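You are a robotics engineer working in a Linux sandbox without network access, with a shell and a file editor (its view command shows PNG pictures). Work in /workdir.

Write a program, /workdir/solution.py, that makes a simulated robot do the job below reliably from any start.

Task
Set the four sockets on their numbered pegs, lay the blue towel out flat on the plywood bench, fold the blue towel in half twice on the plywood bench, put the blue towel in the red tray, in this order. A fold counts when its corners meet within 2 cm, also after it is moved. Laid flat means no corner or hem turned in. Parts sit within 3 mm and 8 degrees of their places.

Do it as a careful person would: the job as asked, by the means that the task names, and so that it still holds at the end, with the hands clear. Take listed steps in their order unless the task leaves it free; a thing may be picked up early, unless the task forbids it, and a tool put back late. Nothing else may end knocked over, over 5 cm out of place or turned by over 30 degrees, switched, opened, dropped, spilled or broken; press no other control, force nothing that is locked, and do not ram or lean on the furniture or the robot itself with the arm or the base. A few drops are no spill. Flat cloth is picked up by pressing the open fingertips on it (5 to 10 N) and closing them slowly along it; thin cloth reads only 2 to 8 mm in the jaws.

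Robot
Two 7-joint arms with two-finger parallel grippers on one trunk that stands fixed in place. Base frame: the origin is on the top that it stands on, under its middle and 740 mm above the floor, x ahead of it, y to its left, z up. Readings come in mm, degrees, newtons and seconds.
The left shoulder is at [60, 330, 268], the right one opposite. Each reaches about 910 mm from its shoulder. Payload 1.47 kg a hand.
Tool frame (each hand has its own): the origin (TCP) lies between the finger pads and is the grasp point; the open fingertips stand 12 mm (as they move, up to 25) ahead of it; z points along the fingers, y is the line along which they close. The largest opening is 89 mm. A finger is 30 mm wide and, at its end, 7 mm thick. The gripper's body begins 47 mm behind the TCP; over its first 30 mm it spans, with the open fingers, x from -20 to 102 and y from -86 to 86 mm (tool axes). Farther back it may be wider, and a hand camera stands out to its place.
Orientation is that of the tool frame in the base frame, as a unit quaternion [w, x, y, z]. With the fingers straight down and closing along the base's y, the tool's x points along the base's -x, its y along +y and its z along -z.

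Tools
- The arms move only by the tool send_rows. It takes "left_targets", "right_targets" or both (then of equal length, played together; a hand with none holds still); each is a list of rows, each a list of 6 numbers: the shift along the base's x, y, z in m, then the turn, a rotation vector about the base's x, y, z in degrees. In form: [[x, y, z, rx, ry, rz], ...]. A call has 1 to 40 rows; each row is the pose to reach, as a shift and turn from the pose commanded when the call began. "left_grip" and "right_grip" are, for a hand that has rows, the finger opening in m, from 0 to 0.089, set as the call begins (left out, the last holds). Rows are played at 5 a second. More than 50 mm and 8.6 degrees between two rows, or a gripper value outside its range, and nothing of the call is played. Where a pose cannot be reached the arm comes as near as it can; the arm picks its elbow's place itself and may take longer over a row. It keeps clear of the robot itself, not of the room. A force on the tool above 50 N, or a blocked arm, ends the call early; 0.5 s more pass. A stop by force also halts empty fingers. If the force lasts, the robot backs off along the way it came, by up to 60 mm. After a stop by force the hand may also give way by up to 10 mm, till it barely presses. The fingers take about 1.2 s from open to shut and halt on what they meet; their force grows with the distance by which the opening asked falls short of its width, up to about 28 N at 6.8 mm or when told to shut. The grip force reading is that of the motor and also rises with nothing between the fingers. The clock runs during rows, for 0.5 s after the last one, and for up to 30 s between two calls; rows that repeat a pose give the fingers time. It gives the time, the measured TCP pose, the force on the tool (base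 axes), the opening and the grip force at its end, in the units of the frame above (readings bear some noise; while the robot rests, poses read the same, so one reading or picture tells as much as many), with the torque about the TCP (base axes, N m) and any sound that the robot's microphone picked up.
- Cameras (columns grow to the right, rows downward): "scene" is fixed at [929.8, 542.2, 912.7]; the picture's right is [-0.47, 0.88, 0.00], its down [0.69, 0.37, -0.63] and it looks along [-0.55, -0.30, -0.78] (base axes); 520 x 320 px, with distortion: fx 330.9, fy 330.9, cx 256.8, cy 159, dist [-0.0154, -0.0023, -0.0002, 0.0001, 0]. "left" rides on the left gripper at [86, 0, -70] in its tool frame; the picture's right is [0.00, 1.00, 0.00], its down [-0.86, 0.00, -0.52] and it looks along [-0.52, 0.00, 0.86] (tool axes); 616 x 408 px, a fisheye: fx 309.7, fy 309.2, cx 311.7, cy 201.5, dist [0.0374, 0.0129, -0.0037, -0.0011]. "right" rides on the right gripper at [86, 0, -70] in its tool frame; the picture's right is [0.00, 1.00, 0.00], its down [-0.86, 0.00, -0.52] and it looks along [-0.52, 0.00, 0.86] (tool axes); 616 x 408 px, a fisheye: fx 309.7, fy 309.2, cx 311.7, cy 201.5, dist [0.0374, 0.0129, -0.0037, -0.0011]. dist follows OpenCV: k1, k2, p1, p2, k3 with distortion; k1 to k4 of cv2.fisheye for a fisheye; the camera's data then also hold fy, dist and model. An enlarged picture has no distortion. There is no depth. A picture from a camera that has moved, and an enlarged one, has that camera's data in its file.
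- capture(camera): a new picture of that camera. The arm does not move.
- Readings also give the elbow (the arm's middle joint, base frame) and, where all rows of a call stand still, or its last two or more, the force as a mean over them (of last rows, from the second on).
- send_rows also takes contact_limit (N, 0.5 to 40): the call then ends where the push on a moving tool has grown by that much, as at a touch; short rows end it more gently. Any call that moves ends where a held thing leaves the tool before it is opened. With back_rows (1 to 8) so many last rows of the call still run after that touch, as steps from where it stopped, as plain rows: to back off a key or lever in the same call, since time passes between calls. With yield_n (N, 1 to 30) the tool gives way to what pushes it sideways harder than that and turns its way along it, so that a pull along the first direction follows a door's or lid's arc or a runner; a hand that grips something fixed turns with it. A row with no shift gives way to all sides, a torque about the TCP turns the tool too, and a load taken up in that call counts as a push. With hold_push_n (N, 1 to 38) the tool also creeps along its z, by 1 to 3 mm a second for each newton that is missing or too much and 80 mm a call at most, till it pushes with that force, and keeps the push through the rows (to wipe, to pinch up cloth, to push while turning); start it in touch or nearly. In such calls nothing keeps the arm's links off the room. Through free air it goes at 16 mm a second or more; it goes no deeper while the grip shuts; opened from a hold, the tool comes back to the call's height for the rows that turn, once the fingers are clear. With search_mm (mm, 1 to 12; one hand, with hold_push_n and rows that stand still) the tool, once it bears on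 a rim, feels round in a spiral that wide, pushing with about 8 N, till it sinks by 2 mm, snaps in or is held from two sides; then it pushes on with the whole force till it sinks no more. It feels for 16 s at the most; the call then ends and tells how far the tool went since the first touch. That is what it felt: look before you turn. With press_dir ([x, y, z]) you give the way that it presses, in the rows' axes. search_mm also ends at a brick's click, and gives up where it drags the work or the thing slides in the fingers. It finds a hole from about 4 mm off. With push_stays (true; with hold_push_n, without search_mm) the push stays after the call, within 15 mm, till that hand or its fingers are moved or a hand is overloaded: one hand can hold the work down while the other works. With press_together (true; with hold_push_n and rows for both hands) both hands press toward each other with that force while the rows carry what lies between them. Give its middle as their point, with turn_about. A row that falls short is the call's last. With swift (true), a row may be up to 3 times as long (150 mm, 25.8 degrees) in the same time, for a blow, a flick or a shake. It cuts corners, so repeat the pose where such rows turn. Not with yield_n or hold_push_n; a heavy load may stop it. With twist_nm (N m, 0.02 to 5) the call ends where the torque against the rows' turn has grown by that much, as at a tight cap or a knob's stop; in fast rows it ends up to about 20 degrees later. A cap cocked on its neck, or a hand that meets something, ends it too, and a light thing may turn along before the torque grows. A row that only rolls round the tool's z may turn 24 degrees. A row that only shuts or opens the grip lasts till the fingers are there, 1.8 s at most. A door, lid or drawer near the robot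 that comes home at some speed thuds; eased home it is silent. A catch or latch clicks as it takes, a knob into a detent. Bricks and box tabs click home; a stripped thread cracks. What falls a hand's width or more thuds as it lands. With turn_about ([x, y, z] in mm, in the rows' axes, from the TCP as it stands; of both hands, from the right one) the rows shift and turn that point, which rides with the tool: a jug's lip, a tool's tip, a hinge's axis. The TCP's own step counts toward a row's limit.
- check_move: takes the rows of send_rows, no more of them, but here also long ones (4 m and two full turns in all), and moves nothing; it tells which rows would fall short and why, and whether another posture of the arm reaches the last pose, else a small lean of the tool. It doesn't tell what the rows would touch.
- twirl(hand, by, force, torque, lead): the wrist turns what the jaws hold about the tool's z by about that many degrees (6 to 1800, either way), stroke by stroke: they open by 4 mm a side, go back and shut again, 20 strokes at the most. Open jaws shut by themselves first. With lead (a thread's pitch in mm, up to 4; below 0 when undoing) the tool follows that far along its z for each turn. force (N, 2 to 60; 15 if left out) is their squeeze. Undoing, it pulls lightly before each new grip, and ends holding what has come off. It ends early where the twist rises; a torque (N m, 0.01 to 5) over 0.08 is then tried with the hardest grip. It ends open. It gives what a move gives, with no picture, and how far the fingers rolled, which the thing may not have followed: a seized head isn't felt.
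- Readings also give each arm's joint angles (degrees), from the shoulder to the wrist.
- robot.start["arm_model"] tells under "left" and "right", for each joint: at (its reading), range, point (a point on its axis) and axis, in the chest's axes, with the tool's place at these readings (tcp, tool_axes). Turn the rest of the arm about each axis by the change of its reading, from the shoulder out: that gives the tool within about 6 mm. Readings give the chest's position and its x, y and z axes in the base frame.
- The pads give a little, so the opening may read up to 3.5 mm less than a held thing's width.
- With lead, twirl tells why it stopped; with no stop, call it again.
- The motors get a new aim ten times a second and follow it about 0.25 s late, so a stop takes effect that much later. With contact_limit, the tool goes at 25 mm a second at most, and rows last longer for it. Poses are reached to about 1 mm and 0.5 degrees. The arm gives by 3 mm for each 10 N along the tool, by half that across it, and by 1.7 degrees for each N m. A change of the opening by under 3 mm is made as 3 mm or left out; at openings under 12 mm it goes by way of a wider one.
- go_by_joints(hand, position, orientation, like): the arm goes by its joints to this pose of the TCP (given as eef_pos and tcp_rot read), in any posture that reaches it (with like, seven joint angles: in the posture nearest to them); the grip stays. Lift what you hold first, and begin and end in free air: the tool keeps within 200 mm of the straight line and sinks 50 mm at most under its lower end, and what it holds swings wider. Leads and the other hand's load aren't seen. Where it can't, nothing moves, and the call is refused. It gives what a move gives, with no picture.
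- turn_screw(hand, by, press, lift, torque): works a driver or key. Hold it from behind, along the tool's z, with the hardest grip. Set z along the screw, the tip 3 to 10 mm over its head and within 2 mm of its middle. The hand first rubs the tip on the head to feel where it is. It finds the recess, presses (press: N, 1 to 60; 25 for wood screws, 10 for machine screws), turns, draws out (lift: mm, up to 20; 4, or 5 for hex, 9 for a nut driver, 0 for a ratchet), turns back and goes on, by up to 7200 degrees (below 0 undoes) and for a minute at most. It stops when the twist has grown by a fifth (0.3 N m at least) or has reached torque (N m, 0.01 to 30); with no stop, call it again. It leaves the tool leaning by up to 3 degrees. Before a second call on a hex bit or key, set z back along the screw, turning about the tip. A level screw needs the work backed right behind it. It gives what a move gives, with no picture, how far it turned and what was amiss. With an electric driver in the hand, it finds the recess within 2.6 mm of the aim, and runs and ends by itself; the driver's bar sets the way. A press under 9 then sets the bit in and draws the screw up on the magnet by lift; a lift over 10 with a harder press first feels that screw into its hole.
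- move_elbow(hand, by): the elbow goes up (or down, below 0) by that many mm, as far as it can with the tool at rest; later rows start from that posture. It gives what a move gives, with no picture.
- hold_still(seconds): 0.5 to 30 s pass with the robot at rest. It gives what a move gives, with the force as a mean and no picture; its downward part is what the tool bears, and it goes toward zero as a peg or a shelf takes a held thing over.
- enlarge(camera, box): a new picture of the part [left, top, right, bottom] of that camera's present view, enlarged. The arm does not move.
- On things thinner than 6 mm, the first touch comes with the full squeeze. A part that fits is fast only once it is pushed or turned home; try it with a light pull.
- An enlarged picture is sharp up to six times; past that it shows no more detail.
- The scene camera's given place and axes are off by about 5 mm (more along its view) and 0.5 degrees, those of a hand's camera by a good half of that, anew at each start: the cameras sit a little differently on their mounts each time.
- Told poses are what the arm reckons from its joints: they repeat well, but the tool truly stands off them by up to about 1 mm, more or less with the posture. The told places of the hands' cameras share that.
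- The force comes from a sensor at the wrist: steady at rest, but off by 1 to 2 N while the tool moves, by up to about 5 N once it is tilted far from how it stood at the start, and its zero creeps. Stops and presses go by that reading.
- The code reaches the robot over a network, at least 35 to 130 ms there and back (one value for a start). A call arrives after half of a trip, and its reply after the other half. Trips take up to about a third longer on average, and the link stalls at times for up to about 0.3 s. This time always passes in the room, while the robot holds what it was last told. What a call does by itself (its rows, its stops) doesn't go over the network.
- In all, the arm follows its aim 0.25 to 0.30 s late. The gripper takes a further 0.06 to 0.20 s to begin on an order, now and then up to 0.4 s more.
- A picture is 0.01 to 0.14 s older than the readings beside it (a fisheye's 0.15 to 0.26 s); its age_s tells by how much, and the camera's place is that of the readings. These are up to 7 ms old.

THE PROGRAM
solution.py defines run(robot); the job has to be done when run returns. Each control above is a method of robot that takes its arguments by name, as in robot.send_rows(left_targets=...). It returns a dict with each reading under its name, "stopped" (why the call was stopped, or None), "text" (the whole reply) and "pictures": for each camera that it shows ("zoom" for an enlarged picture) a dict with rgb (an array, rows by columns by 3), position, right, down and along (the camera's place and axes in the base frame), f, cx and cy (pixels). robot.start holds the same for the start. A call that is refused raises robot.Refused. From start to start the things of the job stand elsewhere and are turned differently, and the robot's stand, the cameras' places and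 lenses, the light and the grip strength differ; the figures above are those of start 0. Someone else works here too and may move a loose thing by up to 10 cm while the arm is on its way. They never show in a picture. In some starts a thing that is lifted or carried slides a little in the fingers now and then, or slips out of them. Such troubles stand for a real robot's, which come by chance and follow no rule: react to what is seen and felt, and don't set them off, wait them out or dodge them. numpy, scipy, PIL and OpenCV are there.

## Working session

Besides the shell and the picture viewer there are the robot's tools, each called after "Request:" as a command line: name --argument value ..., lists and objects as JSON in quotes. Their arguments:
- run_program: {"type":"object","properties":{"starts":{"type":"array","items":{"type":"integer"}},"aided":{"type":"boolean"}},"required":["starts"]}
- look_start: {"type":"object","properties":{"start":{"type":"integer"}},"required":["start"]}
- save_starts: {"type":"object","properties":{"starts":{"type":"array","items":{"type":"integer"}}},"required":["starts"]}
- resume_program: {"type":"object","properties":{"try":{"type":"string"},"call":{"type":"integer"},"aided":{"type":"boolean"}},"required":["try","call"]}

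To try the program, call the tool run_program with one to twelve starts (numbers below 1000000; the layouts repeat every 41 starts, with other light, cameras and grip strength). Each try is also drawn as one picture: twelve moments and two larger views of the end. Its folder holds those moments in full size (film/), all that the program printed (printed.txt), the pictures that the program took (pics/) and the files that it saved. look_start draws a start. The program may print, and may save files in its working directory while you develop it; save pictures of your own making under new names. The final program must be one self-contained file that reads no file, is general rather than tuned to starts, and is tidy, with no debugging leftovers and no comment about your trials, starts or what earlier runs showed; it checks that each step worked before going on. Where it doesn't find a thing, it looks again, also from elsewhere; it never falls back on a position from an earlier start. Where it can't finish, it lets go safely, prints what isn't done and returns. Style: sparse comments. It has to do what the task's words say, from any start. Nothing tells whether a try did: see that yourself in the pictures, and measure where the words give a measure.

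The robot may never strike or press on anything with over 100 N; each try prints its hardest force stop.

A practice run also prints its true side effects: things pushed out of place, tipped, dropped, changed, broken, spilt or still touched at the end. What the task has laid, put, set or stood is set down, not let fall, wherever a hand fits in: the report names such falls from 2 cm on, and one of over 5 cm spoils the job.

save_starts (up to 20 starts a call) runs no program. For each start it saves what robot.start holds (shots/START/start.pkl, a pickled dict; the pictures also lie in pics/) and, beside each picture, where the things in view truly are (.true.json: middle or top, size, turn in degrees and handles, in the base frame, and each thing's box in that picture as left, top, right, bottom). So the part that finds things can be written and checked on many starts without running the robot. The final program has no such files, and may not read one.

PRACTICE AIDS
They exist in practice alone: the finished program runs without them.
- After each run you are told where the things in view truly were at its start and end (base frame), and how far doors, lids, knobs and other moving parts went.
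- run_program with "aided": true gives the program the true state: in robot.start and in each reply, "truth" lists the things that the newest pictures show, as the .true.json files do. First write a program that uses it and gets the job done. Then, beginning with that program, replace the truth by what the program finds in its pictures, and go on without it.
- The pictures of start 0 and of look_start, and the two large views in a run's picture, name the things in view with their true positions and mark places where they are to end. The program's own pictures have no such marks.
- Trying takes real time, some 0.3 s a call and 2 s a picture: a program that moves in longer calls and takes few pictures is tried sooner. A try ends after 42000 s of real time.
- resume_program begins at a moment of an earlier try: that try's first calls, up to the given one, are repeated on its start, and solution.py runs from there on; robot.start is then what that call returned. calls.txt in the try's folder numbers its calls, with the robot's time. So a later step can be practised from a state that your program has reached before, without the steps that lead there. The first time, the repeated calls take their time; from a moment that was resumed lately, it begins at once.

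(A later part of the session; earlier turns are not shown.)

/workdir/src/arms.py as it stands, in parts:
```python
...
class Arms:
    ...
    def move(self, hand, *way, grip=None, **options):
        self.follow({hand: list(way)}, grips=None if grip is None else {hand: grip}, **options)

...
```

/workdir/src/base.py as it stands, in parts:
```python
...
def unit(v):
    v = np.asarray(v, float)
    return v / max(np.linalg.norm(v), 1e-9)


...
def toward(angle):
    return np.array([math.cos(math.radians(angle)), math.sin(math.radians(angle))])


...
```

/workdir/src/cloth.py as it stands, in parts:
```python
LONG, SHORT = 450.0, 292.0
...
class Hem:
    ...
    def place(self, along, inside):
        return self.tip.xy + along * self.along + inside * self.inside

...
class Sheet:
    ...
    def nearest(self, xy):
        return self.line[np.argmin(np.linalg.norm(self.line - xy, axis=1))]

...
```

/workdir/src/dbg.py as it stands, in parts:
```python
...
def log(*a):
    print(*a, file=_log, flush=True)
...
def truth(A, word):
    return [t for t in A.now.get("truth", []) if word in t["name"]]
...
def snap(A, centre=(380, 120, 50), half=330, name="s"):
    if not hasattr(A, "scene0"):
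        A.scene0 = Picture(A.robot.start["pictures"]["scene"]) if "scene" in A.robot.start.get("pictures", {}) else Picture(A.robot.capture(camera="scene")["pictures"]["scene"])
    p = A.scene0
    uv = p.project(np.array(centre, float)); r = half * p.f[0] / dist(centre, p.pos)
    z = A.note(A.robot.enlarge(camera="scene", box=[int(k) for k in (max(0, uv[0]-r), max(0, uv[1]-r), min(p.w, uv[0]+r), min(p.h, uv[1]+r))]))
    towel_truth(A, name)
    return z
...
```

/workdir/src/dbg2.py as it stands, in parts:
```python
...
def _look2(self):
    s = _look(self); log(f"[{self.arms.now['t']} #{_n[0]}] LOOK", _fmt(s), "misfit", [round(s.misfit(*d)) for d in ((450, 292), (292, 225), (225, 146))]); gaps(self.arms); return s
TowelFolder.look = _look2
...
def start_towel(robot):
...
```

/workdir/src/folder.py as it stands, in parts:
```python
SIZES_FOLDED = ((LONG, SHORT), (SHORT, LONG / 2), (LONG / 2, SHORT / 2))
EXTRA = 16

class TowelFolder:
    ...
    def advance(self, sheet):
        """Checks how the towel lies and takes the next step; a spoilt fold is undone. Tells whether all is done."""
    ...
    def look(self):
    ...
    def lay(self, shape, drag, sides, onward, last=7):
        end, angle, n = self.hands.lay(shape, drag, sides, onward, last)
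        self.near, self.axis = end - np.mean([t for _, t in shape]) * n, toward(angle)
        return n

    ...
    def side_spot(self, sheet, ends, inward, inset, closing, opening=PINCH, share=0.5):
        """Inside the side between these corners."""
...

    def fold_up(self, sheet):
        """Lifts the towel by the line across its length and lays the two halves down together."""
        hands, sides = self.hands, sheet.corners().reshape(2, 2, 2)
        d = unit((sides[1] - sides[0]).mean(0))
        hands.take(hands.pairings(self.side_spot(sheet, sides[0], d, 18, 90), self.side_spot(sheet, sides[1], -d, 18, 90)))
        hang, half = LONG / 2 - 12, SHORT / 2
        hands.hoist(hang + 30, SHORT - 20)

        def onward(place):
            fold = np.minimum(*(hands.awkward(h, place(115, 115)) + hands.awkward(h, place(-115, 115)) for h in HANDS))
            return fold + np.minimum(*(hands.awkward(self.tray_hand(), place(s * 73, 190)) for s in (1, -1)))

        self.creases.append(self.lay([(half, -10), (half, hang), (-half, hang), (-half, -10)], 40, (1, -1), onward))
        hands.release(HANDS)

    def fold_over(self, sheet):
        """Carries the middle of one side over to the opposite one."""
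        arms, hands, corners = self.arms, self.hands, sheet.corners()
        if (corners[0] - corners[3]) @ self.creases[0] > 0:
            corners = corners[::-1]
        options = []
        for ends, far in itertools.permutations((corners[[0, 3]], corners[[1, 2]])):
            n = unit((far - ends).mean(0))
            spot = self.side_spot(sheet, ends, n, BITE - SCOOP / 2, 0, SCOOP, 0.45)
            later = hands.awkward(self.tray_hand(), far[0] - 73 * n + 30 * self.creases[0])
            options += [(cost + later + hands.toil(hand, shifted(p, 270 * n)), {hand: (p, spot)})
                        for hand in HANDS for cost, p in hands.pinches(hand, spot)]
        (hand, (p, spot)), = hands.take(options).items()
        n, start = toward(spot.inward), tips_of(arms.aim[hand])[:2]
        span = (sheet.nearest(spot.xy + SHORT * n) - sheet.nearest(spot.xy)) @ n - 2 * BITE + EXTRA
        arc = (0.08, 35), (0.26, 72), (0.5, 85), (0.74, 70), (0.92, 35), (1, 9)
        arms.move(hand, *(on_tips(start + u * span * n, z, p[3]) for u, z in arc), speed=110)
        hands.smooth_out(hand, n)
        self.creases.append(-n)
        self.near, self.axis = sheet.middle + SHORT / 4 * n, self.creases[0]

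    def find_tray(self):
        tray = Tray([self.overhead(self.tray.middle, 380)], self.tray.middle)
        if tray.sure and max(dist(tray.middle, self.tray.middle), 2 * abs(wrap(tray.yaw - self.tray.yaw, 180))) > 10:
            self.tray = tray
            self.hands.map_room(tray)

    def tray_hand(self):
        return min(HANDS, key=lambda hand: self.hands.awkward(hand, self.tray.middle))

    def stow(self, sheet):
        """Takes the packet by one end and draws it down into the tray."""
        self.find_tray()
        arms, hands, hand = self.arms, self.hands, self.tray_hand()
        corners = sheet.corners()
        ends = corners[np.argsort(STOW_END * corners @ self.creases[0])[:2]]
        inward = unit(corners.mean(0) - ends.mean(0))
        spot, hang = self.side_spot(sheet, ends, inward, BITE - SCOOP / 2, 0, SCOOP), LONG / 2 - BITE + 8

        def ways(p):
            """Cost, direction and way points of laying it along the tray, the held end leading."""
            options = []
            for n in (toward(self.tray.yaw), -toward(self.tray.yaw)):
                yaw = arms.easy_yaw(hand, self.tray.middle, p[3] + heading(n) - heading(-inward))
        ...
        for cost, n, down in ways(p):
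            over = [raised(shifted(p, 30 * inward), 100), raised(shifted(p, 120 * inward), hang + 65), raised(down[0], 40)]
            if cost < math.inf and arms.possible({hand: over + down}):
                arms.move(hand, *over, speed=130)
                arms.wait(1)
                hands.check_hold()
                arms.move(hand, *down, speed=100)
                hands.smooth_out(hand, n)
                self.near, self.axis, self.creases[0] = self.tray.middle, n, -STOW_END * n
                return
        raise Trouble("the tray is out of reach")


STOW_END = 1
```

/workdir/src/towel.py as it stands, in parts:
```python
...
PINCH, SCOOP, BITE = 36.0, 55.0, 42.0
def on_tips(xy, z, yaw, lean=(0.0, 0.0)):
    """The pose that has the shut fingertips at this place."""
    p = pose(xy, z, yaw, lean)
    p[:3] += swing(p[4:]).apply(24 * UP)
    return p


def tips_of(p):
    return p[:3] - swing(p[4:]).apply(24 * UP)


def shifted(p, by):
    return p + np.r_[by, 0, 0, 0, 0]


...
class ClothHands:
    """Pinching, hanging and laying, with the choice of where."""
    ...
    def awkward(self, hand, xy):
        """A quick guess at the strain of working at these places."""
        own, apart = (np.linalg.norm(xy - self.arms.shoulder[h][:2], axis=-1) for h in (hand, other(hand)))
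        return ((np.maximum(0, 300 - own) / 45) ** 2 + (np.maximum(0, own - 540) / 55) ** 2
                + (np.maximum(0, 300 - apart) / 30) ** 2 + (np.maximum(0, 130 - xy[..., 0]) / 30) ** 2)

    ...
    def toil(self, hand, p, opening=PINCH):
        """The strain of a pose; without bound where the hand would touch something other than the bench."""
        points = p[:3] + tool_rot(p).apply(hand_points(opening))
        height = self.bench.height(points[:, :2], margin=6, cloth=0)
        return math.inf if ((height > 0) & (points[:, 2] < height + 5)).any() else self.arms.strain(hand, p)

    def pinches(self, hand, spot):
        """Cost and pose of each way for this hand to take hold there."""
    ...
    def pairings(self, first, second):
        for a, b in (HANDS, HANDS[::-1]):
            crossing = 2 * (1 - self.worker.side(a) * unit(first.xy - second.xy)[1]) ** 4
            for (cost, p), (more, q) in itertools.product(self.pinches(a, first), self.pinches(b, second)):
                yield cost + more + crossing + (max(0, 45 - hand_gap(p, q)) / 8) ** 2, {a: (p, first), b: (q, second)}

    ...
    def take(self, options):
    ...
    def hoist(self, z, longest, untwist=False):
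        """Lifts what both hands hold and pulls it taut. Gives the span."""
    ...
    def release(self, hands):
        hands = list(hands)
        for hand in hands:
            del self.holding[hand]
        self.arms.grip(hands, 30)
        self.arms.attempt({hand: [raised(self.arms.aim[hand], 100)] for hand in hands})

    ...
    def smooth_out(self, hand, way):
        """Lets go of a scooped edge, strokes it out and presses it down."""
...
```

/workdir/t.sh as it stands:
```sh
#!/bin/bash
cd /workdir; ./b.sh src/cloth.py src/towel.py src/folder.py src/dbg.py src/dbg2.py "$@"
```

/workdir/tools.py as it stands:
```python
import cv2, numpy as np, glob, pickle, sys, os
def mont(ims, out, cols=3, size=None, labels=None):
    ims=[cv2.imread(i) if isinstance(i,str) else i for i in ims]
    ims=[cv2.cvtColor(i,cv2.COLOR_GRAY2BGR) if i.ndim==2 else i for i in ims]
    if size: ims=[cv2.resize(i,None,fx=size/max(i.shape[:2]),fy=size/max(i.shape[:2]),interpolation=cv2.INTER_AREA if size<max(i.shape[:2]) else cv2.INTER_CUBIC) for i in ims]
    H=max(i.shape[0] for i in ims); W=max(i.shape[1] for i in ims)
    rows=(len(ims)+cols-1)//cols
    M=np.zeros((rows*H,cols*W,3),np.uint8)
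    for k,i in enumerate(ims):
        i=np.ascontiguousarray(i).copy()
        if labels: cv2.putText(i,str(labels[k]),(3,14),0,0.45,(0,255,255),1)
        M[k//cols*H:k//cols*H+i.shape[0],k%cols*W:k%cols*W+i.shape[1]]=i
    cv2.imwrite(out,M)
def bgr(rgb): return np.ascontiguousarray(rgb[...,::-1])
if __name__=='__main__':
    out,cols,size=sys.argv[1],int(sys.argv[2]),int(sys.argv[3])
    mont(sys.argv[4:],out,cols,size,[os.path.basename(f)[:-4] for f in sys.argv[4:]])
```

View /workdir/tmp/m.png

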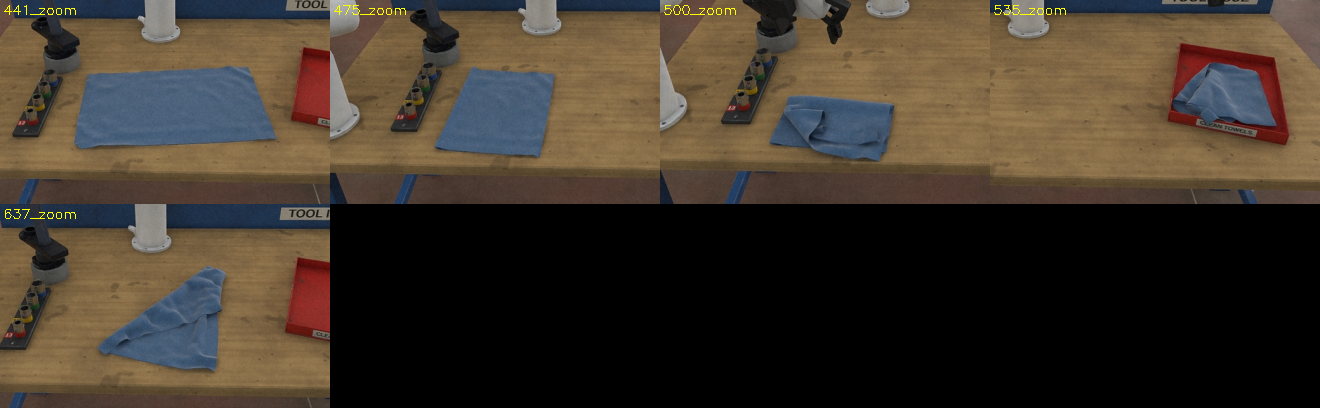

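```bash
cd /workdir && ls -la --time-style=+%d_%H:%M exp/*.py | awk '{print $5,$6,$7}' | sort -k2 | tr '\n' ';'; echo; ls *.md notes* 2>/dev/null; grep -l "scoop\|SCOOP" exp/*.py | tr '\n' ' '
```

```text
1154 01_22:21 exp/e2.py;1832 01_22:24 exp/e3.py;1236 01_22:32 exp/e4.py;1243 01_22:36 exp/e5.py;746 01_22:41 exp/e6.py;672 01_22:45 exp/e7.py;1973 01_22:48 exp/e8.py;642 01_23:05 exp/e9.py;369 01_23:13 exp/e10.py;185 01_23:16 exp/e11.py;837 02_00:04 exp/e12.py;1600 02_00:32 exp/e13.py;1477 02_00:54 exp/e14.py;3708 02_00:54 exp/prim.py;930 02_02:08 exp/e15.py;1071 02_02:12 exp/e16.py;1071 02_02:18 exp/e17.py;1064 02_02:26 exp/e18.py;200 02_02:33 exp/e20.py;350 02_02:52 exp/e21.py;127 02_03:15 exp/e22.py;1373 02_03:23 exp/e23.py;1327 02_03:35 exp/e24.py;144 02_03:50 exp/e25.py;1232 02_04:03 exp/e26.py;129 02_04:07 exp/e27.py;564 02_05:34 exp/e31.py;1901 02_05:52 exp/e32.py;986 02_06:12 exp/e33.py;216 02_06:25 exp/e34.py;1960 02_06:29 exp/e35.py;3873 02_06:57 exp/e36.py;2710 02_07:06 exp/e37.py;2964 02_07:11 exp/e38.py;1158 02_07:14 exp/e39.py;802 02_21:10 exp/e40.py;335 02_21:15 exp/full.py;1112 02_22:30 exp/e41.py;116 02_22:50 exp/e42.py;1065 02_23:02 exp/e43.py;3200 03_00:18 exp/e44.py;74 03_00:18 exp/p.py;1209 03_00:32 exp/e30.py;161 03_00:32 exp/e45.py;
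exp/e35.py exp/e36.py exp/e37.py exp/e38.py exp/e44.py 
```

```bash
cd /workdir && sed -n '/STEP fold_over/,/STEP gather/p' runs/072_start1/log.txt | sed -E 's/HALT stopped in row [0-9]+ \((left|right) hand\): the force on the tool changed.*\{.contact_limit.: [0-9.]+\}/TOUCH/; s/ q \[.*//; s/ +/ /g' | cut -c1-200
```

```text
[616.3 #12] STEP fold_over
 {'right': 55.0} r t 619.3 [217.6 96.3 150.2] [40. 0. 0.] F [ 0. -0.3 0.5] w 54.7 0.1
 TOUCH r t 624.9 [214. 93.9 23.7] [39. 2. -2.] F [ 0.5 -0.2 1.7] w 54.3 0.0
 {'right': 46} r t 627.0 [216.7 91.1 24.9] [39. 2. -2.] F [-0.9 1.3 4. ] w 46.4 0.9
 {'right': 38} r t 628.4 [219.5 88.5 25.5] [39. 2. -2.] F [-2.6 1.5 5.3] w 36.5 1.9
 {'right': 29} r t 629.8 [223. 83.7 26.2] [39. 2. -2.] F [ 0.6 -0.3 4.3] w 27.9 0.1
 {'right': 21} r t 631.1 [225.5 80.7 26.3] [39. 2. -2.] F [-0.7 1.2 3.8] w 20.7 1.4
 {'right': 12} r t 632.4 [228.7 77.7 27.1] [39. 2. -2.] F [-0.6 1.4 4.6] w 11.2 1.8
 {'right': 0} r t 633.8 [230.7 75.3 26.9] [39. 2. -2.] F [0. 0.7 5.4] w 6.1 15.2
[633.8 #13 cpu0.1] take -> {right: ([217.8 96.9 24. 39.7 0. 0. ], Spot)}
 {'right': 28} r t 639.0 [ 375.5 -100.9 33.1] [40. 0. 0.] F [0. 0.5 0.7] w 28.3 0.0
 TOUCH r t 641.7 [ 404.8 -134.3 28.7] [40. -0. 0.] F [0.3 0.6 1.9] w 28.3 0.1
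 {'right': 89.0} r t 646.7 [ 372.8 -122.6 259.3] [120. -8. 14.] F [0.2 0.3 0.3] w 88.7 0.0
[647.8 #14] LOOK Sheet(area 25.5 box 232x159 hid 0 ([ 306. -201.] a88 f2) ([482. -78.] a95 f7) ([393. 45.] a88 f5) ([ 220. -104.] a90 f4)) misfit [151, 67, 12]
 T [[437, -39, 31], [486, -77, 2], [479, -55, 1], [472, -53, 1]] 0.26 33.0 01,23,03,12,02,13: [68, 7, 48, 23, 54, 28]
s towel [[437, -39, 31], [486, -77, 2], [479, -55, 1], [472, -53, 1]] 0.26 33.0
[647.8 #14] STEP stow
 {'left': 89.0} l t 658.4 [581.1 501.2 380.8] [-45. 11. -11.] F [ 0.3 0.2 -0.8] w 88.7 0.1
TRAY Tray([630. 455.] 118 True) [([630.0, 457.0, 4.0], 27.0)]
 {'left': 55.0} l t 663.6 [430.4 -22.6 150.3] [-52. 0. 0.] F [ 0.7 0.3 -0.6] w 54.7 0.0
 TOUCH l t 669.2 [431.7 -21.8 24.5] [-52. -3. -2.] F [0.8 0. 0.6] w 54.7 0.4
 {'left': 46} l t 671.4 [428.8 -24.7 25.2] [-52. -3. -2.] F [0.4 0.8 3.4] w 46.4 0.6
 {'left': 38} l t 672.7 [425.3 -27.3 26.4] [-52. -3. -2.] F [0.7 0.6 4.7] w 35.9 0.4
 {'left': 29} l t 674.1 [422.4 -30.1 27.3] [-52. -3. -2.] F [0.8 1. 5. ] w 28.3 1.4
 {'left': 21} l t 675.4 [419.6 -32.8 27.9] [-52. -3. -2.] F [0.5 0.8 4.5] w 19.6 0.7
 {'left': 12} l t 677.0 [416.1 -35. 28.1] [-52. -3. -2.] F [1. 1.4 5.6] w 13.7 7.4
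 {'left': 0} l t 678.4 [414.1 -37. 28.3] [-52. -3. -2.] F [1.4 1.3 4.2] w 12.3 25.0
[678.4 #16 cpu0.2] take -> {left: ([431.8 -22.3 24. -52. 0. -0. ], Spot)}
 {'left': 28} l t 694.8 [601.1 508.5 36.1] [26. 0. 0.] F [ 0.6 0.4 -0.7] w 27.9 0.0
 TOUCH l t 697.6 [582.9 548.5 31.8] [26. 0. -0.] F [0.5 0.6 0.8] w 27.9 0.1
 {'left': 89.0} l t 701.1 [571.5 422.8 259.7] [30. 14. 8.] F [ 0.7 0.3 -0.8] w 88.7 0.1
[702.1 #17] LOOK Sheet(area 33.3 box 297x218 hid 0 ([695. 268.] a72 f12) ([774. 408.] a91 f1) ([646. 587.] a94 f6) ([573. 317.] a135 f22) ([615. 288.] a176 f35)) misfit [154, 74, 74]
 T [[636, 588, 5], [645, 590, 6], [571, 350, 5], [620, 352, 15]] 0.32 51.0 01,23,03,12,02,13: [9, 50, 237, 251, 247, 239]
s towel [[636, 588, 5], [645, 590, 6], [571, 350, 5], [620, 352, 15]] 0.32 51.0
 {'left': 36.0} l t 705.0 [631.5 517.3 149.7] [79. 0. 0.] F [ 0. 0.2 -0.7] w 35.9 0.0
 TOUCH l t 710.3 [632.2 518. 31.1] [79. -0. 0.] F [ 0.6 0.3 -0.1] w 35.9 0.3
 {'left': 0} {'hold_push_n': 7, 'press_dir': [0, 0, -1]} l t 712.7 [633.5 517.7 30.9] [79. -0. 0.] F [-1. -0.2 8.1] w 2.1 27.7
[712.7 #18 cpu0.3] take -> {left: ([632.6 517.8 24. 79.2 0. 0. ], Spot)}
[712.7 #18] STEP gather
```

```bash
cd /workdir && for k in 32 33 35 36 37 38 39; do echo "#### e$k"; cut -c1-220 exp/e$k.py; done
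```

```text
#### e32
def close(F, hand, half=45):
    A = F.arms; return F.eyes.zoom(hand, tips_of(A.aim[hand]), half)
def run(robot):
    F = start_towel(robot); A = F.arms; H = F.hands; SNAP[0] = False
    s = F.look(); C = s.corners()           # 0-1 long (292)
    best = None
    opts = []
    for a, b, a2, b2 in ((C[0], C[3], C[1], C[2]), (C[1], C[2], C[0], C[3])):
        n = unit(a2 + b2 - a - b); e = unit(b - a)
        def spot(c, d, n=n):
            return Spot(c + 15 * n + 17 * d, heading(n), lambda seen: seen.tip_near(c, 30).xy + 15 * n + 17 * d, layers=4, thinnest=1.0)
        for cost, g in H.pairings(spot(a, e), spot(b, -e)):
            if all(abs(p[4:]).sum() < 1 for p, _ in g.values()):
                cost += sum(H.toil(h, shifted(p, 235 * n)) - 2 * toward(p[3]) @ unit(sp.xy - (a + b) / 2) for h, (p, sp) in g.items())
                opts.append((cost, g))
    opts = [o for o in opts if o[0] < 1e9]; log("opts", sorted(round(o[0], 1) for o in opts))
    H.take(opts)
    start = {h: A.aim[h].copy() for h in HANDS}; T = {h: tips_of(start[h])[:2] for h in HANDS}
    n = across(unit(T["left"] - T["right"])); n *= np.sign(n @ (s.middle - T["left"]))
    for h in HANDS: close(F, h)
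    def st(t, z, lean): return {h: [on_tips(T[h] + t * n, z, start[h][3], -lean * n)] for h in HANDS}
    L = 292 - 2 * 34 - 4
    for u, z, lean in ((0.1, 45, 0), (0.28, 85, 0), (0.5, 100, LEAN / 2), (0.72, 80, LEAN), (0.9, 40, LEAN), (1, 10, LEAN)):
        A.follow(st(u * L, z, lean), speed=110)
        if u in (0.5, 1):
            for h in HANDS: close(F, h)
            gaps(A, f"u{u}")
    H.holding = set(); A.grip(HANDS, 26)
    for h in HANDS: close(F, h)
    gaps(A, "open")
    A.follow(st(L + 55, 8 + LEAN / 5, LEAN), speed=50)
    for h in HANDS: close(F, h)
    gaps(A, "swept")
    A.follow(st(L + 55, 60, 0), speed=100)
    for h in HANDS: close(F, h, 70)
    F.creases = [n, n]; F.look()
#### e33
def close(F, hand, half=45):
    A = F.arms; return F.eyes.zoom(hand, tips_of(A.aim[hand]), half)
def run(robot):
    F = start_towel(robot); A = F.arms; H = F.hands; SNAP[0] = False
    s = F.look(); C = corners(A)[:, :2]
    tips = [s.tip_near(C[k], 30) for k in (2, 3)]
    H.take(H.pairings(*[Spot.on(s, t.xy + d * t.inward, heading(t.inward) + 90) for t, d in zip(tips, (22, 30))]))
    for h in HANDS: close(F, h)
    body = np.sign(across(toward(H.line()[1])) @ (s.middle - tips[0].xy))
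    H.hoist(310, 440); snap(A, at(H.line()[0], 200), 280)
    for h in HANDS: close(F, h)
    rel = H.release
    def release():
        for h in HANDS: close(F, h)
        A.grip(HANDS, 30)
        for h in HANDS: close(F, h)
        H.holding = set(); A.follow({h: [raised(A.aim[h], 40)] for h in HANDS})
        for h in HANDS: close(F, h, 70)
    H.release = release
    F.lay([(225, -16), (225, 278), (-225, 278), (-225, -16)], 70, lambda place, side: 999 * (side == body))
    F.look()
#### e35
def scoop2(A, jobs):
    """jobs: hand -> (edge point, inward, outward camera direction, bite)"""
    P, O = {}, {}
    for h, (xy, n, cam, bite) in jobs.items():
        O[h] = bite + 7; yaw = A.easy_yaw(h, xy, heading(cam))
        P[h] = on_tips(xy + (bite - O[h] / 2) * n, 0, yaw, LEAN * n)
        A.move(h, *A.way(h, raised(P[h], 16), 90), grip=O[h])
        A.attempt({h: [raised(P[h], -5)]}, contact_limit=4)
        P[h] = raised(A.aim[h], -2)
    A.follow({h: [P[h]] for h in jobs})
    steps = 5
    for k in range(1, steps + 1):
        o = {h: 0 if k == steps else O[h] + (12 - O[h]) * k / (steps - 1) for h in jobs}
        A.send({h: [raised(shifted(P[h], (O[h] - max(o[h], 6)) / 2 * jobs[h][1]), fingertip(o[h]) - fingertip(O[h]))] for h in jobs}, o)
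    ws = {h: [A.width(h)] for h in jobs}
    for h in jobs: raw(A, h)
    for k in range(3):
        jam = [h for h in jobs if A.width(h) > 5.8]
        if not jam: break
        A.grip(jam, 20); A.grip(jam, 0)
        for h in jam: ws[h].append(A.width(h))
    base = {h: A.aim[h].copy() for h in jobs}
    A.follow({h: [raised(shifted(base[h], 25 * jobs[h][1]), 45)] for h in jobs}, speed=100)
    for h in jobs: raw(A, h, 60); log("RES", h, jobs[h][3], ws[h], A.width(h))
    gaps(A, "RES")
    A.follow({h: [raised(base[h], 3)] for h in jobs}, speed=100)
    A.grip(list(jobs), 26)
    A.follow({h: [raised(shifted(base[h], -(jobs[h][3] + 16) * jobs[h][1]), 1.5), raised(shifted(base[h], -(jobs[h][3] + 16) * jobs[h][1]), 70)] for h in jobs}, speed=70)
def run(robot):
    A, H = quick(robot)
    for h in HANDS: A.withdraw(h, 120)
    A.note(robot.capture(camera="scene")); C = corners(A)[:, :2]
    K = {"left": C[2:].mean(0), "right": C[:2].mean(0)}
    n = unit(K["right"] - K["left"]); N = {"left": n, "right": -n}; e = across(n); e *= -np.sign(e[0])   # e: toward the crease
    for s, b in TRIALS:
        scoop2(A, {h: (K[h] + s * e, N[h], -e, b[i]) for i, h in enumerate(HANDS)})
#### e36
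def square(sheet, xy, n, e):
    """corner near xy whose sides run along n and e"""
    local = (sheet.line - xy) @ np.array([n, e]).T
    near = abs(local).max(1) < 60
    return xy + n * local[near & (abs(local[:, 1] - 24) < 14), 0].min() + e * local[near & (abs(local[:, 0] - 28) < 18), 1].min()
def mom(A, h, tag): log("   ", tag, h[0], A.pos(h), "F", A.force(h), "M", np.array(A.now[h + "_moment"]) * 100, "w", A.width(h))
def scoop3(A, P, n, O):
    for h in P:
        A.move(h, raised(P[h], 14)); A.attempt({h: [raised(P[h], -5)]}, contact_limit=4); mom(A, h, "touch")
        P[h] = raised(A.aim[h], -PRESS)
    A.follow({h: [P[h]] for h in P})
    for h in P: mom(A, h, "press")
    for o in (*np.linspace(O, 12, 6)[1:], 0):
        A.send({h: [raised(shifted(P[h], (O - max(o, 6)) / 2 * n), fingertip(o) - fingertip(O))] for h in P}, {h: o for h in P})
        pass
    for k in range(2):
        jam = [h for h in P if A.width(h) > 5.8]
        if jam: A.grip(jam, 20); A.grip(jam, 0); log("reclosed", [A.width(h) for h in jam])
def run(robot):
    F = start_towel(robot); A = F.arms; H = F.hands; SNAP[0] = False
    s = F.look(); C = s.corners(); T0 = corners(A)[:, :2]
    O = BITE + MARGIN; opts = []
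    for i, j, i2, j2 in ((0, 3, 1, 2), (1, 2, 0, 3)):
        n = unit(C[i2] + C[j2] - C[i] - C[j]); e = across(n); e *= np.sign(e @ (C[j] - C[i]))
        def spot(c, c2, d, n=n):
            off = (BITE - O / 2) * n + (SIDE if min(dist(c, t) for t in T0) < 50 else SIDE2) * d; c = square(s, c, n, d)
            sp = Spot(c + off, heading(n), lambda seen: square(seen, c, n, d) + off, layers=4, thinnest=1.0); sp.opening = O
            sp.span = square(s, c2, -n, d) - c; sp.n = n; sp.c = c; sp.off = off
            return sp
        for cost, g in H.pairings(spot(C[i], C[i2], e), spot(C[j], C[j2], -e)):
            if all(abs(p[4:]).sum() < 1 for p, _ in g.values()):
                opts.append((cost + sum(H.toil(h, shifted(p, 255 * n)) for h, (p, sp) in g.items()), g))
    opts = sorted((o for o in opts if o[0] < 1e9), key=lambda o: o[0]); log("opts", [round(o[0], 1) for o in opts])
    for _, g in opts:
        if H.approach(g): break
    P = {}
    for h, (p, sp) in g.items():
        xy = sp.update(H.glance(h, p)); n = sp.n
        log("RES corner", h, (xy - sp.off).round(1), "overhead", sp.c.round(1), "true rel (n,e)", [((t - xy + sp.off) @ np.array([n, across(n)]).T).round() for t in T0 if dist(t, xy) < 60], "span", sp.span @ np.array([n,
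        P[h] = shifted(p, xy - sp.xy) + np.r_[0, 0, 0, 0, TILT * n]
    A.follow({h: [H.hover(P[h])] for h in HANDS})
    scoop3(A, P, n, O)
    start = {h: A.aim[h].copy() for h in HANDS}; T = {h: tips_of(start[h])[:2] for h in HANDS}
    for h in HANDS: raw(A, h)
    side = np.mean([g[h][1].span for h in HANDS], 0) @ across(n) * across(n)
    D = {h: (g[h][1].span @ n - 2 * BITE + EXTRA) * n + side for h in HANDS}
    def st(u, z, lean, more=0): return {h: [on_tips(T[h] + u * D[h] + more * n, z, start[h][3], -lean * n)] for h in HANDS}
    for u, z, lean in ((0.08, 35, 0), (0.26, 72, 0), (0.5, 85, LEAN / 2), (0.74, 70, LEAN), (0.92, 35, LEAN), (1, ZEND, LEAN)):
        A.follow(st(u, z, lean), speed=110)
        if u in (0.5, 1):
            if u == 1:
                for h in HANDS: raw(A, h, 60)
            gaps(A, f"RES u{u}")
    H.holding = set(); A.grip(HANDS, GAP)
    for h in HANDS: raw(A, h, 60)
    A.follow(st(1, ZS, LEAN, GAP / 2 + BITE - 9), speed=50)
    for h in HANDS: raw(A, h, 60)
    gaps(A, "RES swept")
    if PAT:
        A.follow(st(1, ZS, 0, GAP / 2 + BITE - 9), speed=50)
        for h in HANDS: A.attempt({h: [raised(A.aim[h], -14)]}, contact_limit=6)
    A.follow({h: [raised(A.aim[h], 60)] for h in HANDS}, speed=100)
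    for h in HANDS: raw(A, h, 60, at(tips_of(A.aim[h]), 0))
    gaps(A, "RES end")
    F.creases = [n, n]; F.look()
#### e37
def mom(A, h, tag): log("   ", tag, h[0], A.pos(h), "F", A.force(h), "M", np.array(A.now[h + "_moment"]) * 100, "w", A.width(h))
def scoop3(A, h, p, n, O):
    A.move(h, raised(p, 14)); A.attempt({h: [raised(p, -5)]}, contact_limit=4); mom(A, h, "touch")
    p = raised(A.aim[h], -PRESS); A.move(h, p)
    for o in (*np.linspace(O, 12, 6)[1:], 0):
        A.send({h: [raised(shifted(p, (O - max(o, 6)) / 2 * n), fingertip(o) - fingertip(O))]}, {h: o})
    log("RES width", A.width(h))
    for k in range(2):
        if A.width(h) > 5.8: A.grip(h, 20); A.grip(h, 0); log("RES reclosed", A.width(h))
def run(robot):
    F = start_towel(robot); A = F.arms; H = F.hands; SNAP[0] = False
    s = F.look(); T0 = corners(A)[:, :2]
    sides = s.corners().reshape(2, 2, 2)
    if dist(sides[0].mean(0), T0.mean(0)) < 100: sides = sides[::-1]
    d = unit((sides[1] - sides[0]).mean(0)); O = BITE + MARGIN
    m = across(d) * SENSE
    a = F.middle_spot(sides[0], d, 14, 90, layers=2)
    b = F.middle_spot(sides[1], -d, BITE - O / 2, 0, layers=4, thinnest=1); b.opening = O
    def upd(seen):
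        ok = [c for c in sides[1] if min([99] + [dist(c, x) for x in seen.hidden]) > 40]
        sh = [s.slide(seen, c) for c in ok]; log("RES slide", sh)
        return seen.nearest(sides[1].mean(0) + np.mean(sh, 0)) - (BITE - O / 2) * d
    b.update = upd
    opts = sorted(((c, g) for c, g in H.pairings(a, b)), key=lambda o: o[0])
    for _, g in opts:
        if H.approach(g): break
    for h, (p, sp) in sorted(g.items(), key=lambda kv: kv[1][1] is a):
        xy = sp.update(H.glance(h, p))
        if sp is b:
            log("RES off middle", (xy - T0.mean(0)) @ m, [round((t - xy) @ d + O / 2) for t in T0])
            p = shifted(p, xy - sp.xy - OFF * m) + np.r_[0, 0, 0, 0, -TILT * d]; A.move(h, H.hover(p)); scoop3(A, h, p, -d, O); H.holding.add(h); hb = h
        else:
            p = shifted(p, xy - sp.xy); A.move(h, H.hover(p)); H.pinch(h, p, sp); log("RES crease width", A.width(h))
    for h in HANDS: raw(A, h)
    span = H.line()[2]; mid, ang, _ = H.line(); ang = 90 + wrap(heading(d) - 90, 180)
    start = {h: A.aim[h].copy() for h in HANDS}; T = {h: tips_of(start[h])[:2] for h in HANDS}
    def st(t, z): return {h: [on_tips(T[h] + t * m, z, start[h][3], start[h][4:])] for h in HANDS}
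    hang = 134; END = 100
    A.follow(st(0, hang + 30), speed=100); gaps(A, "RES hang"); snap(A, (*mid, 90), 160)
    for back, z in H.descent(hang, DRAG)[1:]:
        A.follow(st(END - back, max(z, 11)), speed=100)
    gaps(A, "RES laid")
    for h in HANDS: raw(A, h, 70)
    H.release()
    for h in HANDS: raw(A, h, 90, at(tips_of(A.aim[h])[:2] - 60 * m, 0))
    F.near = mid; F.creases = [m, m]; F.look()
#### e38
def mom(A, h, tag): log("   ", tag, h[0], A.pos(h), "F", A.force(h), "M", np.array(A.now[h + "_moment"]) * 100, "w", A.width(h))
def scoop3(A, h, p, n, O):
    A.move(h, raised(p, 14)); A.attempt({h: [raised(p, -5)]}, contact_limit=4); mom(A, h, "touch")
    p = raised(A.aim[h], -PRESS); A.move(h, p)
    for o in (*np.linspace(O, 12, 6)[1:], 0):
        A.send({h: [raised(shifted(p, (O - max(o, 6)) / 2 * n), fingertip(o) - fingertip(O))]}, {h: o})
    log("RES width", A.width(h))
    for k in range(2):
        if A.width(h) > 5.8: A.grip(h, 20); A.grip(h, 0); log("RES reclosed", A.width(h))
def rel(A, tag, o, n, e):
    if truth(A, "towel"): log("RES", tag, [np.r_[(c[:2] - o) @ n, (c[:2] - o) @ e, c[2]].round().astype(int).tolist() for c in corners(A)], "max", round(spatial.distance.pdist(corners(A)).max()))
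def run(robot):
    F = start_towel(robot); A = F.arms; H = F.hands; SNAP[0] = False
    s = F.look(); C = s.corners(); T0 = corners(A)[:, :2]
    O = BITE + MARGIN; opts = []
    if dist(C[:2].mean(0), T0.mean(0)) > 100: C = C[::-1]       # 0, 1: open side
    for i, j, i2, j2 in ((0, 3, 1, 2), (1, 2, 0, 3)):
        n = unit(C[i2] + C[j2] - C[i] - C[j]); e = across(n); e *= np.sign(e @ (C[j] - C[i]))
        edge = s.nearest(C[i] + SIDE * e); far = s.nearest(edge + 292 * n)
        sp = Spot(edge + (BITE - O / 2) * n, heading(n), lambda seen, edge=edge, n=n: seen.nearest(edge) + (BITE - O / 2) * n, layers=4, thinnest=1); sp.opening = O
        sp.info = n, e, (far - edge) @ n, C[i2]
        for h in HANDS:
            for cost, p in H.pinches(h, sp):
                if abs(p[4:]).sum() < 1: opts.append((cost + H.toil(h, shifted(p, 255 * n)) + toward(p[3]) @ e * -2 + END * i, h, p, sp))
    for cost, h, p, sp in sorted(opts, key=lambda o: o[0]):
        F.worker.park(other(h))
        if H.approach({h: (p, sp)}): break
    n, e, span, o = sp.info; o = min(T0, key=lambda t: dist(t, o))
    p = shifted(p, sp.update(H.glance(h, p)) - sp.xy) + np.r_[0, 0, 0, 0, TILT * n]; A.move(h, H.hover(p)); scoop3(A, h, p, n, O)
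    start = A.aim[h].copy(); T = tips_of(start)[:2]; raw(A, h, 120)
    D = (span - 2 * BITE + EXTRA) * n
    def st(u, z, lean, more=0): return on_tips(T + u * D + more * n, z, start[3], -lean * n)
    A.move(h, st(0.08, 35, 0), st(0.26, 72, 0), st(0.5, 85, LEAN / 2), speed=110); raw(A, h, 150); rel(A, "top", o, n, e)
    A.move(h, st(0.74, 70, LEAN), st(0.92, 35, LEAN), st(1, ZEND + LEAN / 5, LEAN), speed=110); raw(A, h, 150); rel(A, "down", o, n, e)
    A.grip(h, GAP); raw(A, h, 150); rel(A, "open", o, n, e)
    A.move(h, st(1, ZS + LEAN / 5, LEAN, GAP / 2 + BITE - 12), speed=50); raw(A, h, 150); rel(A, "swept", o, n, e)
    if PAT:
        A.move(h, st(1, ZS, 0, GAP / 2 + BITE - 12), speed=50); A.attempt({h: [raised(A.aim[h], -14)]}, contact_limit=6)
    A.move(h, raised(A.aim[h], 80), speed=100); raw(A, h, 150, at(tips_of(A.aim[h]), 0)); rel(A, "end", o, n, e)
    F.creases = [n, n]; F.look()
#### e39
def rel(A, tag, o, n, e):
    if truth(A, "towel"): log("RES", tag, [np.r_[(c[:2] - o) @ n, (c[:2] - o) @ e, c[2]].round().astype(int).tolist() for c in corners(A)], "max", round(spatial.distance.pdist(corners(A)).max()), "top", truth(A, "towel")
def run(robot):
    A, H = quick(robot); h = "left"
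    A.note(robot.capture(camera="scene")); C = corners(A); o = C[0, :2]; n = toward(-51); e = toward(-141)
    def see(tag):
        A.move(h, pitched(o + 10 * e - 12 * n - 10 * toward(39), 70, 39, -28)); raw(A, h, 55, at(o + 20 * e - 10 * n, 8)); rel(A, tag, o, n, e)
    def press(xy, secs, yaw=39):
        p = on_tips(xy, 0, yaw, (0, 0)); A.move(h, raised(p, 45), raised(p, 22)); A.attempt({h: [raised(p, -5)]}, contact_limit=7)
        if secs: A.wait(secs)
        A.move(h, raised(p, 45))
    A.move(h, A.here(h, z=150), pose(o, 150, 39), grip=0)
    see("start")
    press(o + 18 * e - 14 * n, 0); see("short")
    press(o + 18 * e - 14 * n, 8); see("long")
    press(o + 100 * e - 12 * n, 8); see("long mid")
    press(o + 18 * e - 135 * n, 2); see("crease")
    press(o + 18 * e - 14 * n, 2); see("again")
    A.wait(20); see("waited")
```

```bash
cd /workdir && for d in runs/05[2-9]* runs/06[0-4]*; do echo "== $d $(tail -1 $d/solution.py | cut -c1-150)"; grep -hE "RES (end|swept|laid|width|down|open)|LOOK" $d/log.txt | tail -7 | sed -E 's/01,23,03,12,02,13://' | cut -c1-170; done 2>/dev/null
```

```text
== runs/052_start0 
== runs/053_start0 
[415.4 #7] LOOK Sheet(area 50.0 box 300x227 hid 0 ([ 308. -180.] a85 f5) ([471. -36.] a97 f5) ([290. 185.] a90 f4) ([116.  48.] a86 f4)) misfit [90, 5, 52]
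[477.9 #22] LOOK Sheet(area 26.3 box 232x175 hid 0 ([ 318. -193.] a87 f3) ([472. -33.] a98 f4) ([373.  67.] a101 f7) ([281.  16.] a129 f19) ([216. -95.] a88 f6)) misfit [
== runs/054_start0 
[360.6 #8] LOOK Sheet(area 96.3 box 451x292 hid 0 ([ 325. -202.] a89 f3) ([625. 110.] a96 f5) ([429. 301.] a90 f3) ([117. -10.] a93 f5)) misfit [11, 82, 130]
== runs/055_start0 
== runs/056_start0 
== runs/057_start0 
== runs/058_start0 
[415.5 #7] LOOK Sheet(area 50.0 box 300x227 hid 0 ([ 308. -180.] a85 f4) ([471. -35.] a96 f5) ([292. 184.] a89 f6) ([116.  49.] a86 f5)) misfit [91, 5, 53]
RES swept T [[474, -40, 1], [478, -40, 3], [473, -33, 4], [466, -33, 6]] 0.26 17.0  [4, 7, 12, 9, 8, 14]
RES end T [[474, -40, 1], [478, -41, 4], [473, -33, 5], [461, -28, 19]] 0.26 19.0  [5, 19, 25, 9, 8, 26]
[476.6 #10] LOOK Sheet(area 25.6 box 233x150 hid 0 ([ 307. -181.] a88 f4) ([475. -39.] a93 f3) ([384.  74.] a87 f6) ([213. -73.] a92 f4)) misfit [136, 54, 6]
== runs/059_start0 
[415.6 #7] LOOK Sheet(area 50.0 box 300x226 hid 0 ([ 308. -180.] a87 f3) ([472. -34.] a97 f4) ([291. 185.] a90 f5) ([116.  48.] a85 f4)) misfit [91, 5, 52]
== runs/060_start0 
[415.4 #7] LOOK Sheet(area 50.0 box 300x226 hid 0 ([ 308. -180.] a86 f4) ([471. -33.] a98 f6) ([291. 184.] a91 f4) ([116.  48.] a85 f4)) misfit [92, 6, 52]
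== runs/061_start0 
[415.2 #7] LOOK Sheet(area 50.0 box 300x227 hid 0 ([ 308. -180.] a86 f4) ([472. -34.] a98 f5) ([290. 184.] a88 f5) ([115.  46.] a85 f3)) misfit [91, 5, 54]
RES width 4.1
RES laid T [[399, 40, 1], [397, 39, 3], [330, 116, 1], [360, 93, 5]] 0.27 31.0  [3, 38, 66, 102, 103, 65]
[468.1 #10] LOOK Sheet(area 27.9 box 231x185 hid 0 ([224. -98.] a90 f3) ([395.  40.] a98 f3) ([272. 173.] a88 f4) ([141.   8.] a113 f9)) misfit [148, 66, 22]
== runs/062_start0 
[415.6 #7] LOOK Sheet(area 50.0 box 300x227 hid 0 ([ 308. -180.] a86 f4) ([471. -33.] a97 f5) ([292. 184.] a90 f5) ([116.  47.] a86 f3)) misfit [91, 5, 53]
RES width 5.9
RES down [[2, 2, 1], [3, 0, 3], [-60, 4, 21], [-72, 16, 13]] max 77
RES open [[2, 2, 1], [4, 0, 3], [-6, 3, 17], [-22, 11, 26]] max 36
RES swept [[2, 2, 1], [4, 0, 4], [-5, 2, 14], [-15, 8, 19]] max 26
RES end [[3, 3, 1], [4, 0, 4], [-5, 3, 13], [-15, 8, 18]] max 25
[460.0 #9] LOOK Sheet(area 25.6 box 232x150 hid 0 ([472. -40.] a95 f3) ([383.  70.] a90 f3) ([210. -75.] a90 f4) ([ 305. -186.] a87 f5)) misfit [137, 54, 4]
== runs/063_start0 
== runs/064_start0 
```

```bash
cd /workdir && for d in runs/055* runs/056* runs/057* runs/058* runs/063* runs/064*; do echo "== $d $(grep -E '^(BITE|TRIALS|LEAN|SIDE)' $d/solution.py | tail -1| cut -c1-200)"; grep -hE "RES" $d/log.txt | tail -12 | sed -E 's/01,23,03,12,02,13://' | cut -c1-170; done 2>/dev/null; grep -E '^(BITE|TRIALS|LEAN|SIDE)' runs/06[012]*/solution.py; ls runs/058_start0/pics | tail -14
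```

```text
== runs/055_start0 
== runs/056_start0 LEAN = 3; TRIALS = [(17, (26, 48)), (85, (30, 42)), (150, (22, 56))]
== runs/057_start0 LEAN = 3; TRIALS = [(17, (26, 48)), (85, (30, 42)), (150, (22, 56))]
RES left 26 [4.3] 2.4
RES right 48 [6.5, 3.2] 3.2
RES T [[426, 14, 43], [427, 14, 48], [321, 154, 57], [285, 149, 29]] 0.4 70.0  [5, 46, 196, 176, 176, 197]
RES left 30 [6.8, 5.9, 5.9, 5.9] 5.9
RES right 42 [4.3] 4.3
RES T [[452, -14, 27], [452, -27, 33], [285, 169, 41], [287, 151, 28]] 0.38 67.0  [14, 22, 233, 258, 248, 243]
RES left 22 [2.4] 2.4
RES right 56 [10.0, 10.0, 10.5, 10.5] 10.0
RES T [[450, 4, 1], [451, -30, 1], [262, 192, 5], [276, 182, 1]] 0.45 60.0  [34, 18, 249, 292, 266, 275]
== runs/058_start0 BITE, MARGIN, SIDE, TILT, PRESS = 42, 13, 16, 3, 2
RES corner right [110.5  42.8] overhead [113.9  45.7] true rel (n,e) [] span [297.9   2. ]
RES corner left [287.1 190.3] overhead [289.8 189.7] true rel (n,e) [array([4., 0.]), array([ 1., -7.])] span [293.3   0.2]
RES u0.5 T [[473, -39, 1], [475, -37, 3], [379, 77, 112], [375, 74, 83]] 0.31 112.0  [3, 29, 171, 185, 186, 169]
RES u1 T [[473, -39, 1], [476, -39, 3], [449, -6, 39], [445, -9, 10]] 0.26 39.0  [4, 29, 42, 56, 56, 44]
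RES swept T [[474, -40, 1], [478, -40, 3], [473, -33, 4], [466, -33, 6]] 0.26 17.0  [4, 7, 12, 9, 8, 14]
RES end T [[474, -40, 1], [478, -41, 4], [473, -33, 5], [461, -28, 19]] 0.26 19.0  [5, 19, 25, 9, 8, 26]
== runs/063_start0 
RES start [[0, 0, 1], [1, -3, 4], [-8, 0, 13], [-18, 6, 18]] max 25 top 18.0
RES short [[1, -1, 1], [3, -3, 4], [-6, -1, 10], [-16, 5, 15]] max 23 top 18.0
RES long [[1, -1, 1], [3, -3, 4], [-6, -1, 10], [-16, 5, 15]] max 23 top 18.0
RES long mid [[4, 0, 1], [5, -2, 4], [-4, 0, 10], [-13, 5, 15]] max 23 top 18.0
RES crease [[0, -1, 1], [2, -5, 4], [-7, -2, 10], [-17, 4, 16]] max 25 top 18.0
RES again [[1, -2, 1], [4, -5, 4], [-5, -2, 10], [-15, 3, 15]] max 23 top 18.0
RES waited [[1, -2, 1], [4, -5, 4], [-5, -2, 10], [-15, 3, 15]] max 23 top 18.0
== runs/064_start0 
runs/060_start0/solution.py:BITE, MARGIN, TILT, PRESS = 42, 13, 3, 2
runs/061_start0/solution.py:BITE, MARGIN, TILT, PRESS = 42, 13, 3, 2
runs/062_start0/solution.py:BITE, MARGIN, SIDE, TILT, PRESS, END = 42, 13, 100, 3, 2, 0ls: cannot access 'runs/058_start0/pics': No such file or directory
```

```bash
cd /workdir && python3 tools.py tmp/m.png 5 280 $(ls runs/058_start0/pics/*zoom.png | tail -10) $(ls runs/062_start0/pics/*zoom.png | tail -5)
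```

```text
ls: cannot access 'runs/058_start0/pics/*zoom.png': No such file or directory
ls: cannot access 'runs/062_start0/pics/*zoom.png': No such file or directory
Traceback (most recent call last):
  File "/workdir/tools.py", line 17, in <module>
    mont(sys.argv[4:],out,cols,size,[os.path.basename(f)[:-4] for f in sys.argv[4:]])
    ~~~~^^^^^^^^^^^^^^^^^^^^^^^^^^^^^^^^^^^^^^^^^^^^^^^^^^^^^^^^^^^^^^^^^^^^^^^^^^^^^
  File "/workdir/tools.py", line 6, in mont
    H=max(i.shape[0] for i in ims); W=max(i.shape[1] for i in ims)
ValueError: max() iterable argument is empty
```

View /workdir/tmp/m.png

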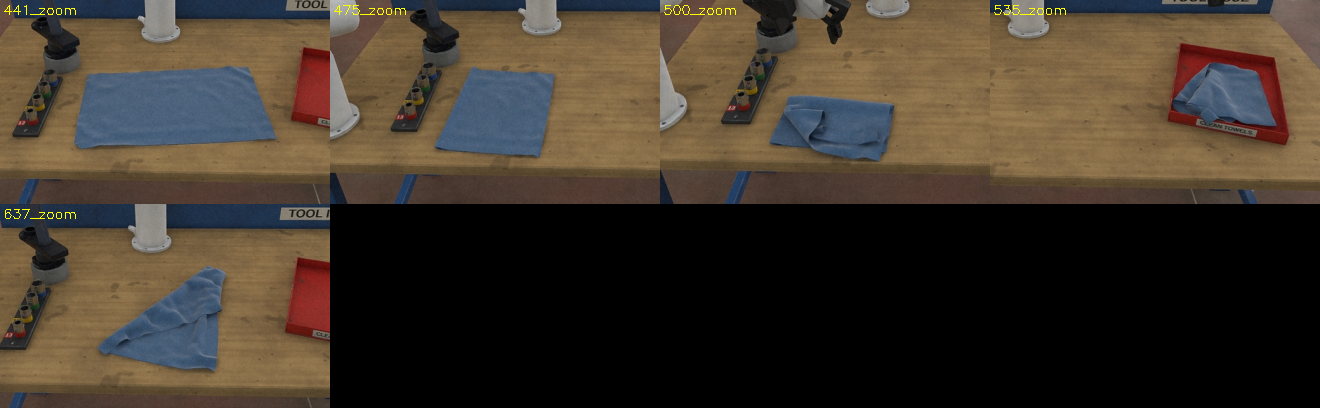

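```bash
cd /workdir && cat > ed.py <<'EOF'
T, F, C = "src/towel.py", "src/folder.py", "src/cloth.py"
def sub(path, old, new, n=1):
    s = open(path).read()
    assert s.count(old) >= 1, (path, old[:60])
    open(path, "w").write(s.replace(old, new, n))
def cut(path, start, end, new=""):
    s = open(path).read(); i = s.index(start); j = s.index(end, i + 1) if end else len(s)
    open(path, "w").write(s[:i] + new + s[j:])
EOF
python3 - <<'EOF'
from ed import *
sub(F, "(SHORT, LONG / 2), (LONG / 2, SHORT / 2))", "(LONG, SHORT / 2), (LONG / 2, SHORT / 2))")
cut(F, "    def fold_up(", "    def find_tray(", '''    def fold_up(self, sheet):
        """Lifts the towel by the line along its middle and lays the two halves down together."""
        hands, sides = self.hands, np.roll(sheet.corners(), 1, 0).reshape(2, 2, 2)
        d = unit((sides[1] - sides[0]).mean(0))
        hands.take(hands.pairings(self.side_spot(sheet, sides[0], d, 18, 90), self.side_spot(sheet, sides[1], -d, 18, 90)))
        hang, half = SHORT / 2 - 12, LONG / 2
        hands.hoist(hang + 35, LONG - 20)

        def onward(place):
            fold = np.minimum(*(hands.awkward(h, place(220, 80)) + hands.awkward(h, place(-220, 80)) for h in HANDS))
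            return fold + hands.awkward(self.tray_hand(), place(0, 60))

        self.creases.append(self.lay([(half, -10), (half, hang), (-half, hang), (-half, -10)], 40, (1, -1), onward))
        hands.release(HANDS)

    def fold_over(self, sheet):
        """Carries one end over to the other, held near its loose corners."""
        arms, hands, corners = self.arms, self.hands, sheet.corners()
        if (corners[0] - corners[3]) @ self.creases[0] > 0:
            corners = corners[::-1]
        options = []
        for ends, far in itertools.permutations((corners[[0, 3]], corners[[1, 2]])):
            n = unit((far - ends).mean(0))
            spot = self.side_spot(sheet, ends, n, BITE - SCOOP / 2, 0, SCOOP, SHARE)
            options += [(cost + hands.toil(hand, shifted(p, 420 * n)) - n @ unit(sheet.middle - self.tray.middle), {hand: (p, spot)})
                        for hand in HANDS for cost, p in hands.pinches(hand, spot)]
        (hand, (p, spot)), = hands.take(options).items()
        n, start = toward(spot.inward), tips_of(arms.aim[hand])[:2]
        span = (sheet.nearest(spot.xy + LONG * n) - sheet.nearest(spot.xy)) @ n - 2 * BITE + EXTRA
        arc = (0.06, 45), (0.25, 115), (0.5, 145), (0.75, 115), (0.94, 45), (1, 9)
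        arms.move(hand, *(on_tips(start + u * span * n, z, p[3]) for u, z in arc), speed=110)
        hands.smooth_out(hand, n)
        self.creases.append(-n)
        self.near, self.axis = sheet.middle + LONG / 4 * n, n

''')
sub(F, "EXTRA = 16", "EXTRA, SHARE = 12, 0.38")
sub(F, "np.argsort(STOW_END * corners @ self.creases[0])[:2]", "np.argsort(corners @ self.creases[1])[2:]")
sub(F, "self.near, self.axis, self.creases[0] = self.tray.middle, n, -STOW_END * n", "self.near, self.axis, self.creases[1] = self.tray.middle, n, n")
sub(F, "\n\nSTOW_END = 1\n", "")
sub("src/dbg2.py", "(292, 225), (225, 146)", "(450, 146), (225, 146)")
EOF
cat > exp/e45.py <<'EOF'
def stack(A, tag):
    if truth(A, "towel"): log("RES", tag, (corners(A) - [*corners(A)[np.argmin(corners(A)[:, 2]), :2], 0]).astype(int).tolist(), "max", round(spatial.distance.pdist(corners(A)).max()), "2d", round(spatial.distance.pdist(corners(A)[:, :2]).max()))
_so = ClothHands.smooth_out
def _so2(self, hand, way):
    A = self.arms; snap(A, (*tips_of(A.aim[hand])[:2] - 50 * way, 20), 170); stack(A, "down"); _so(self, hand, way); stack(A, "swept")
ClothHands.smooth_out = _so2
def run(robot):
    F = start_towel(robot); A = F.arms
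    for k in range(4):
        s = F.look(); snap(A, (*s.middle, 10), 260 if k < 2 else 170); stack(A, "look")
        if k == 3 or F.advance(s): break
EOF
./t.sh exp/e30.py exp/e45.py
```

```text
(no output)
```

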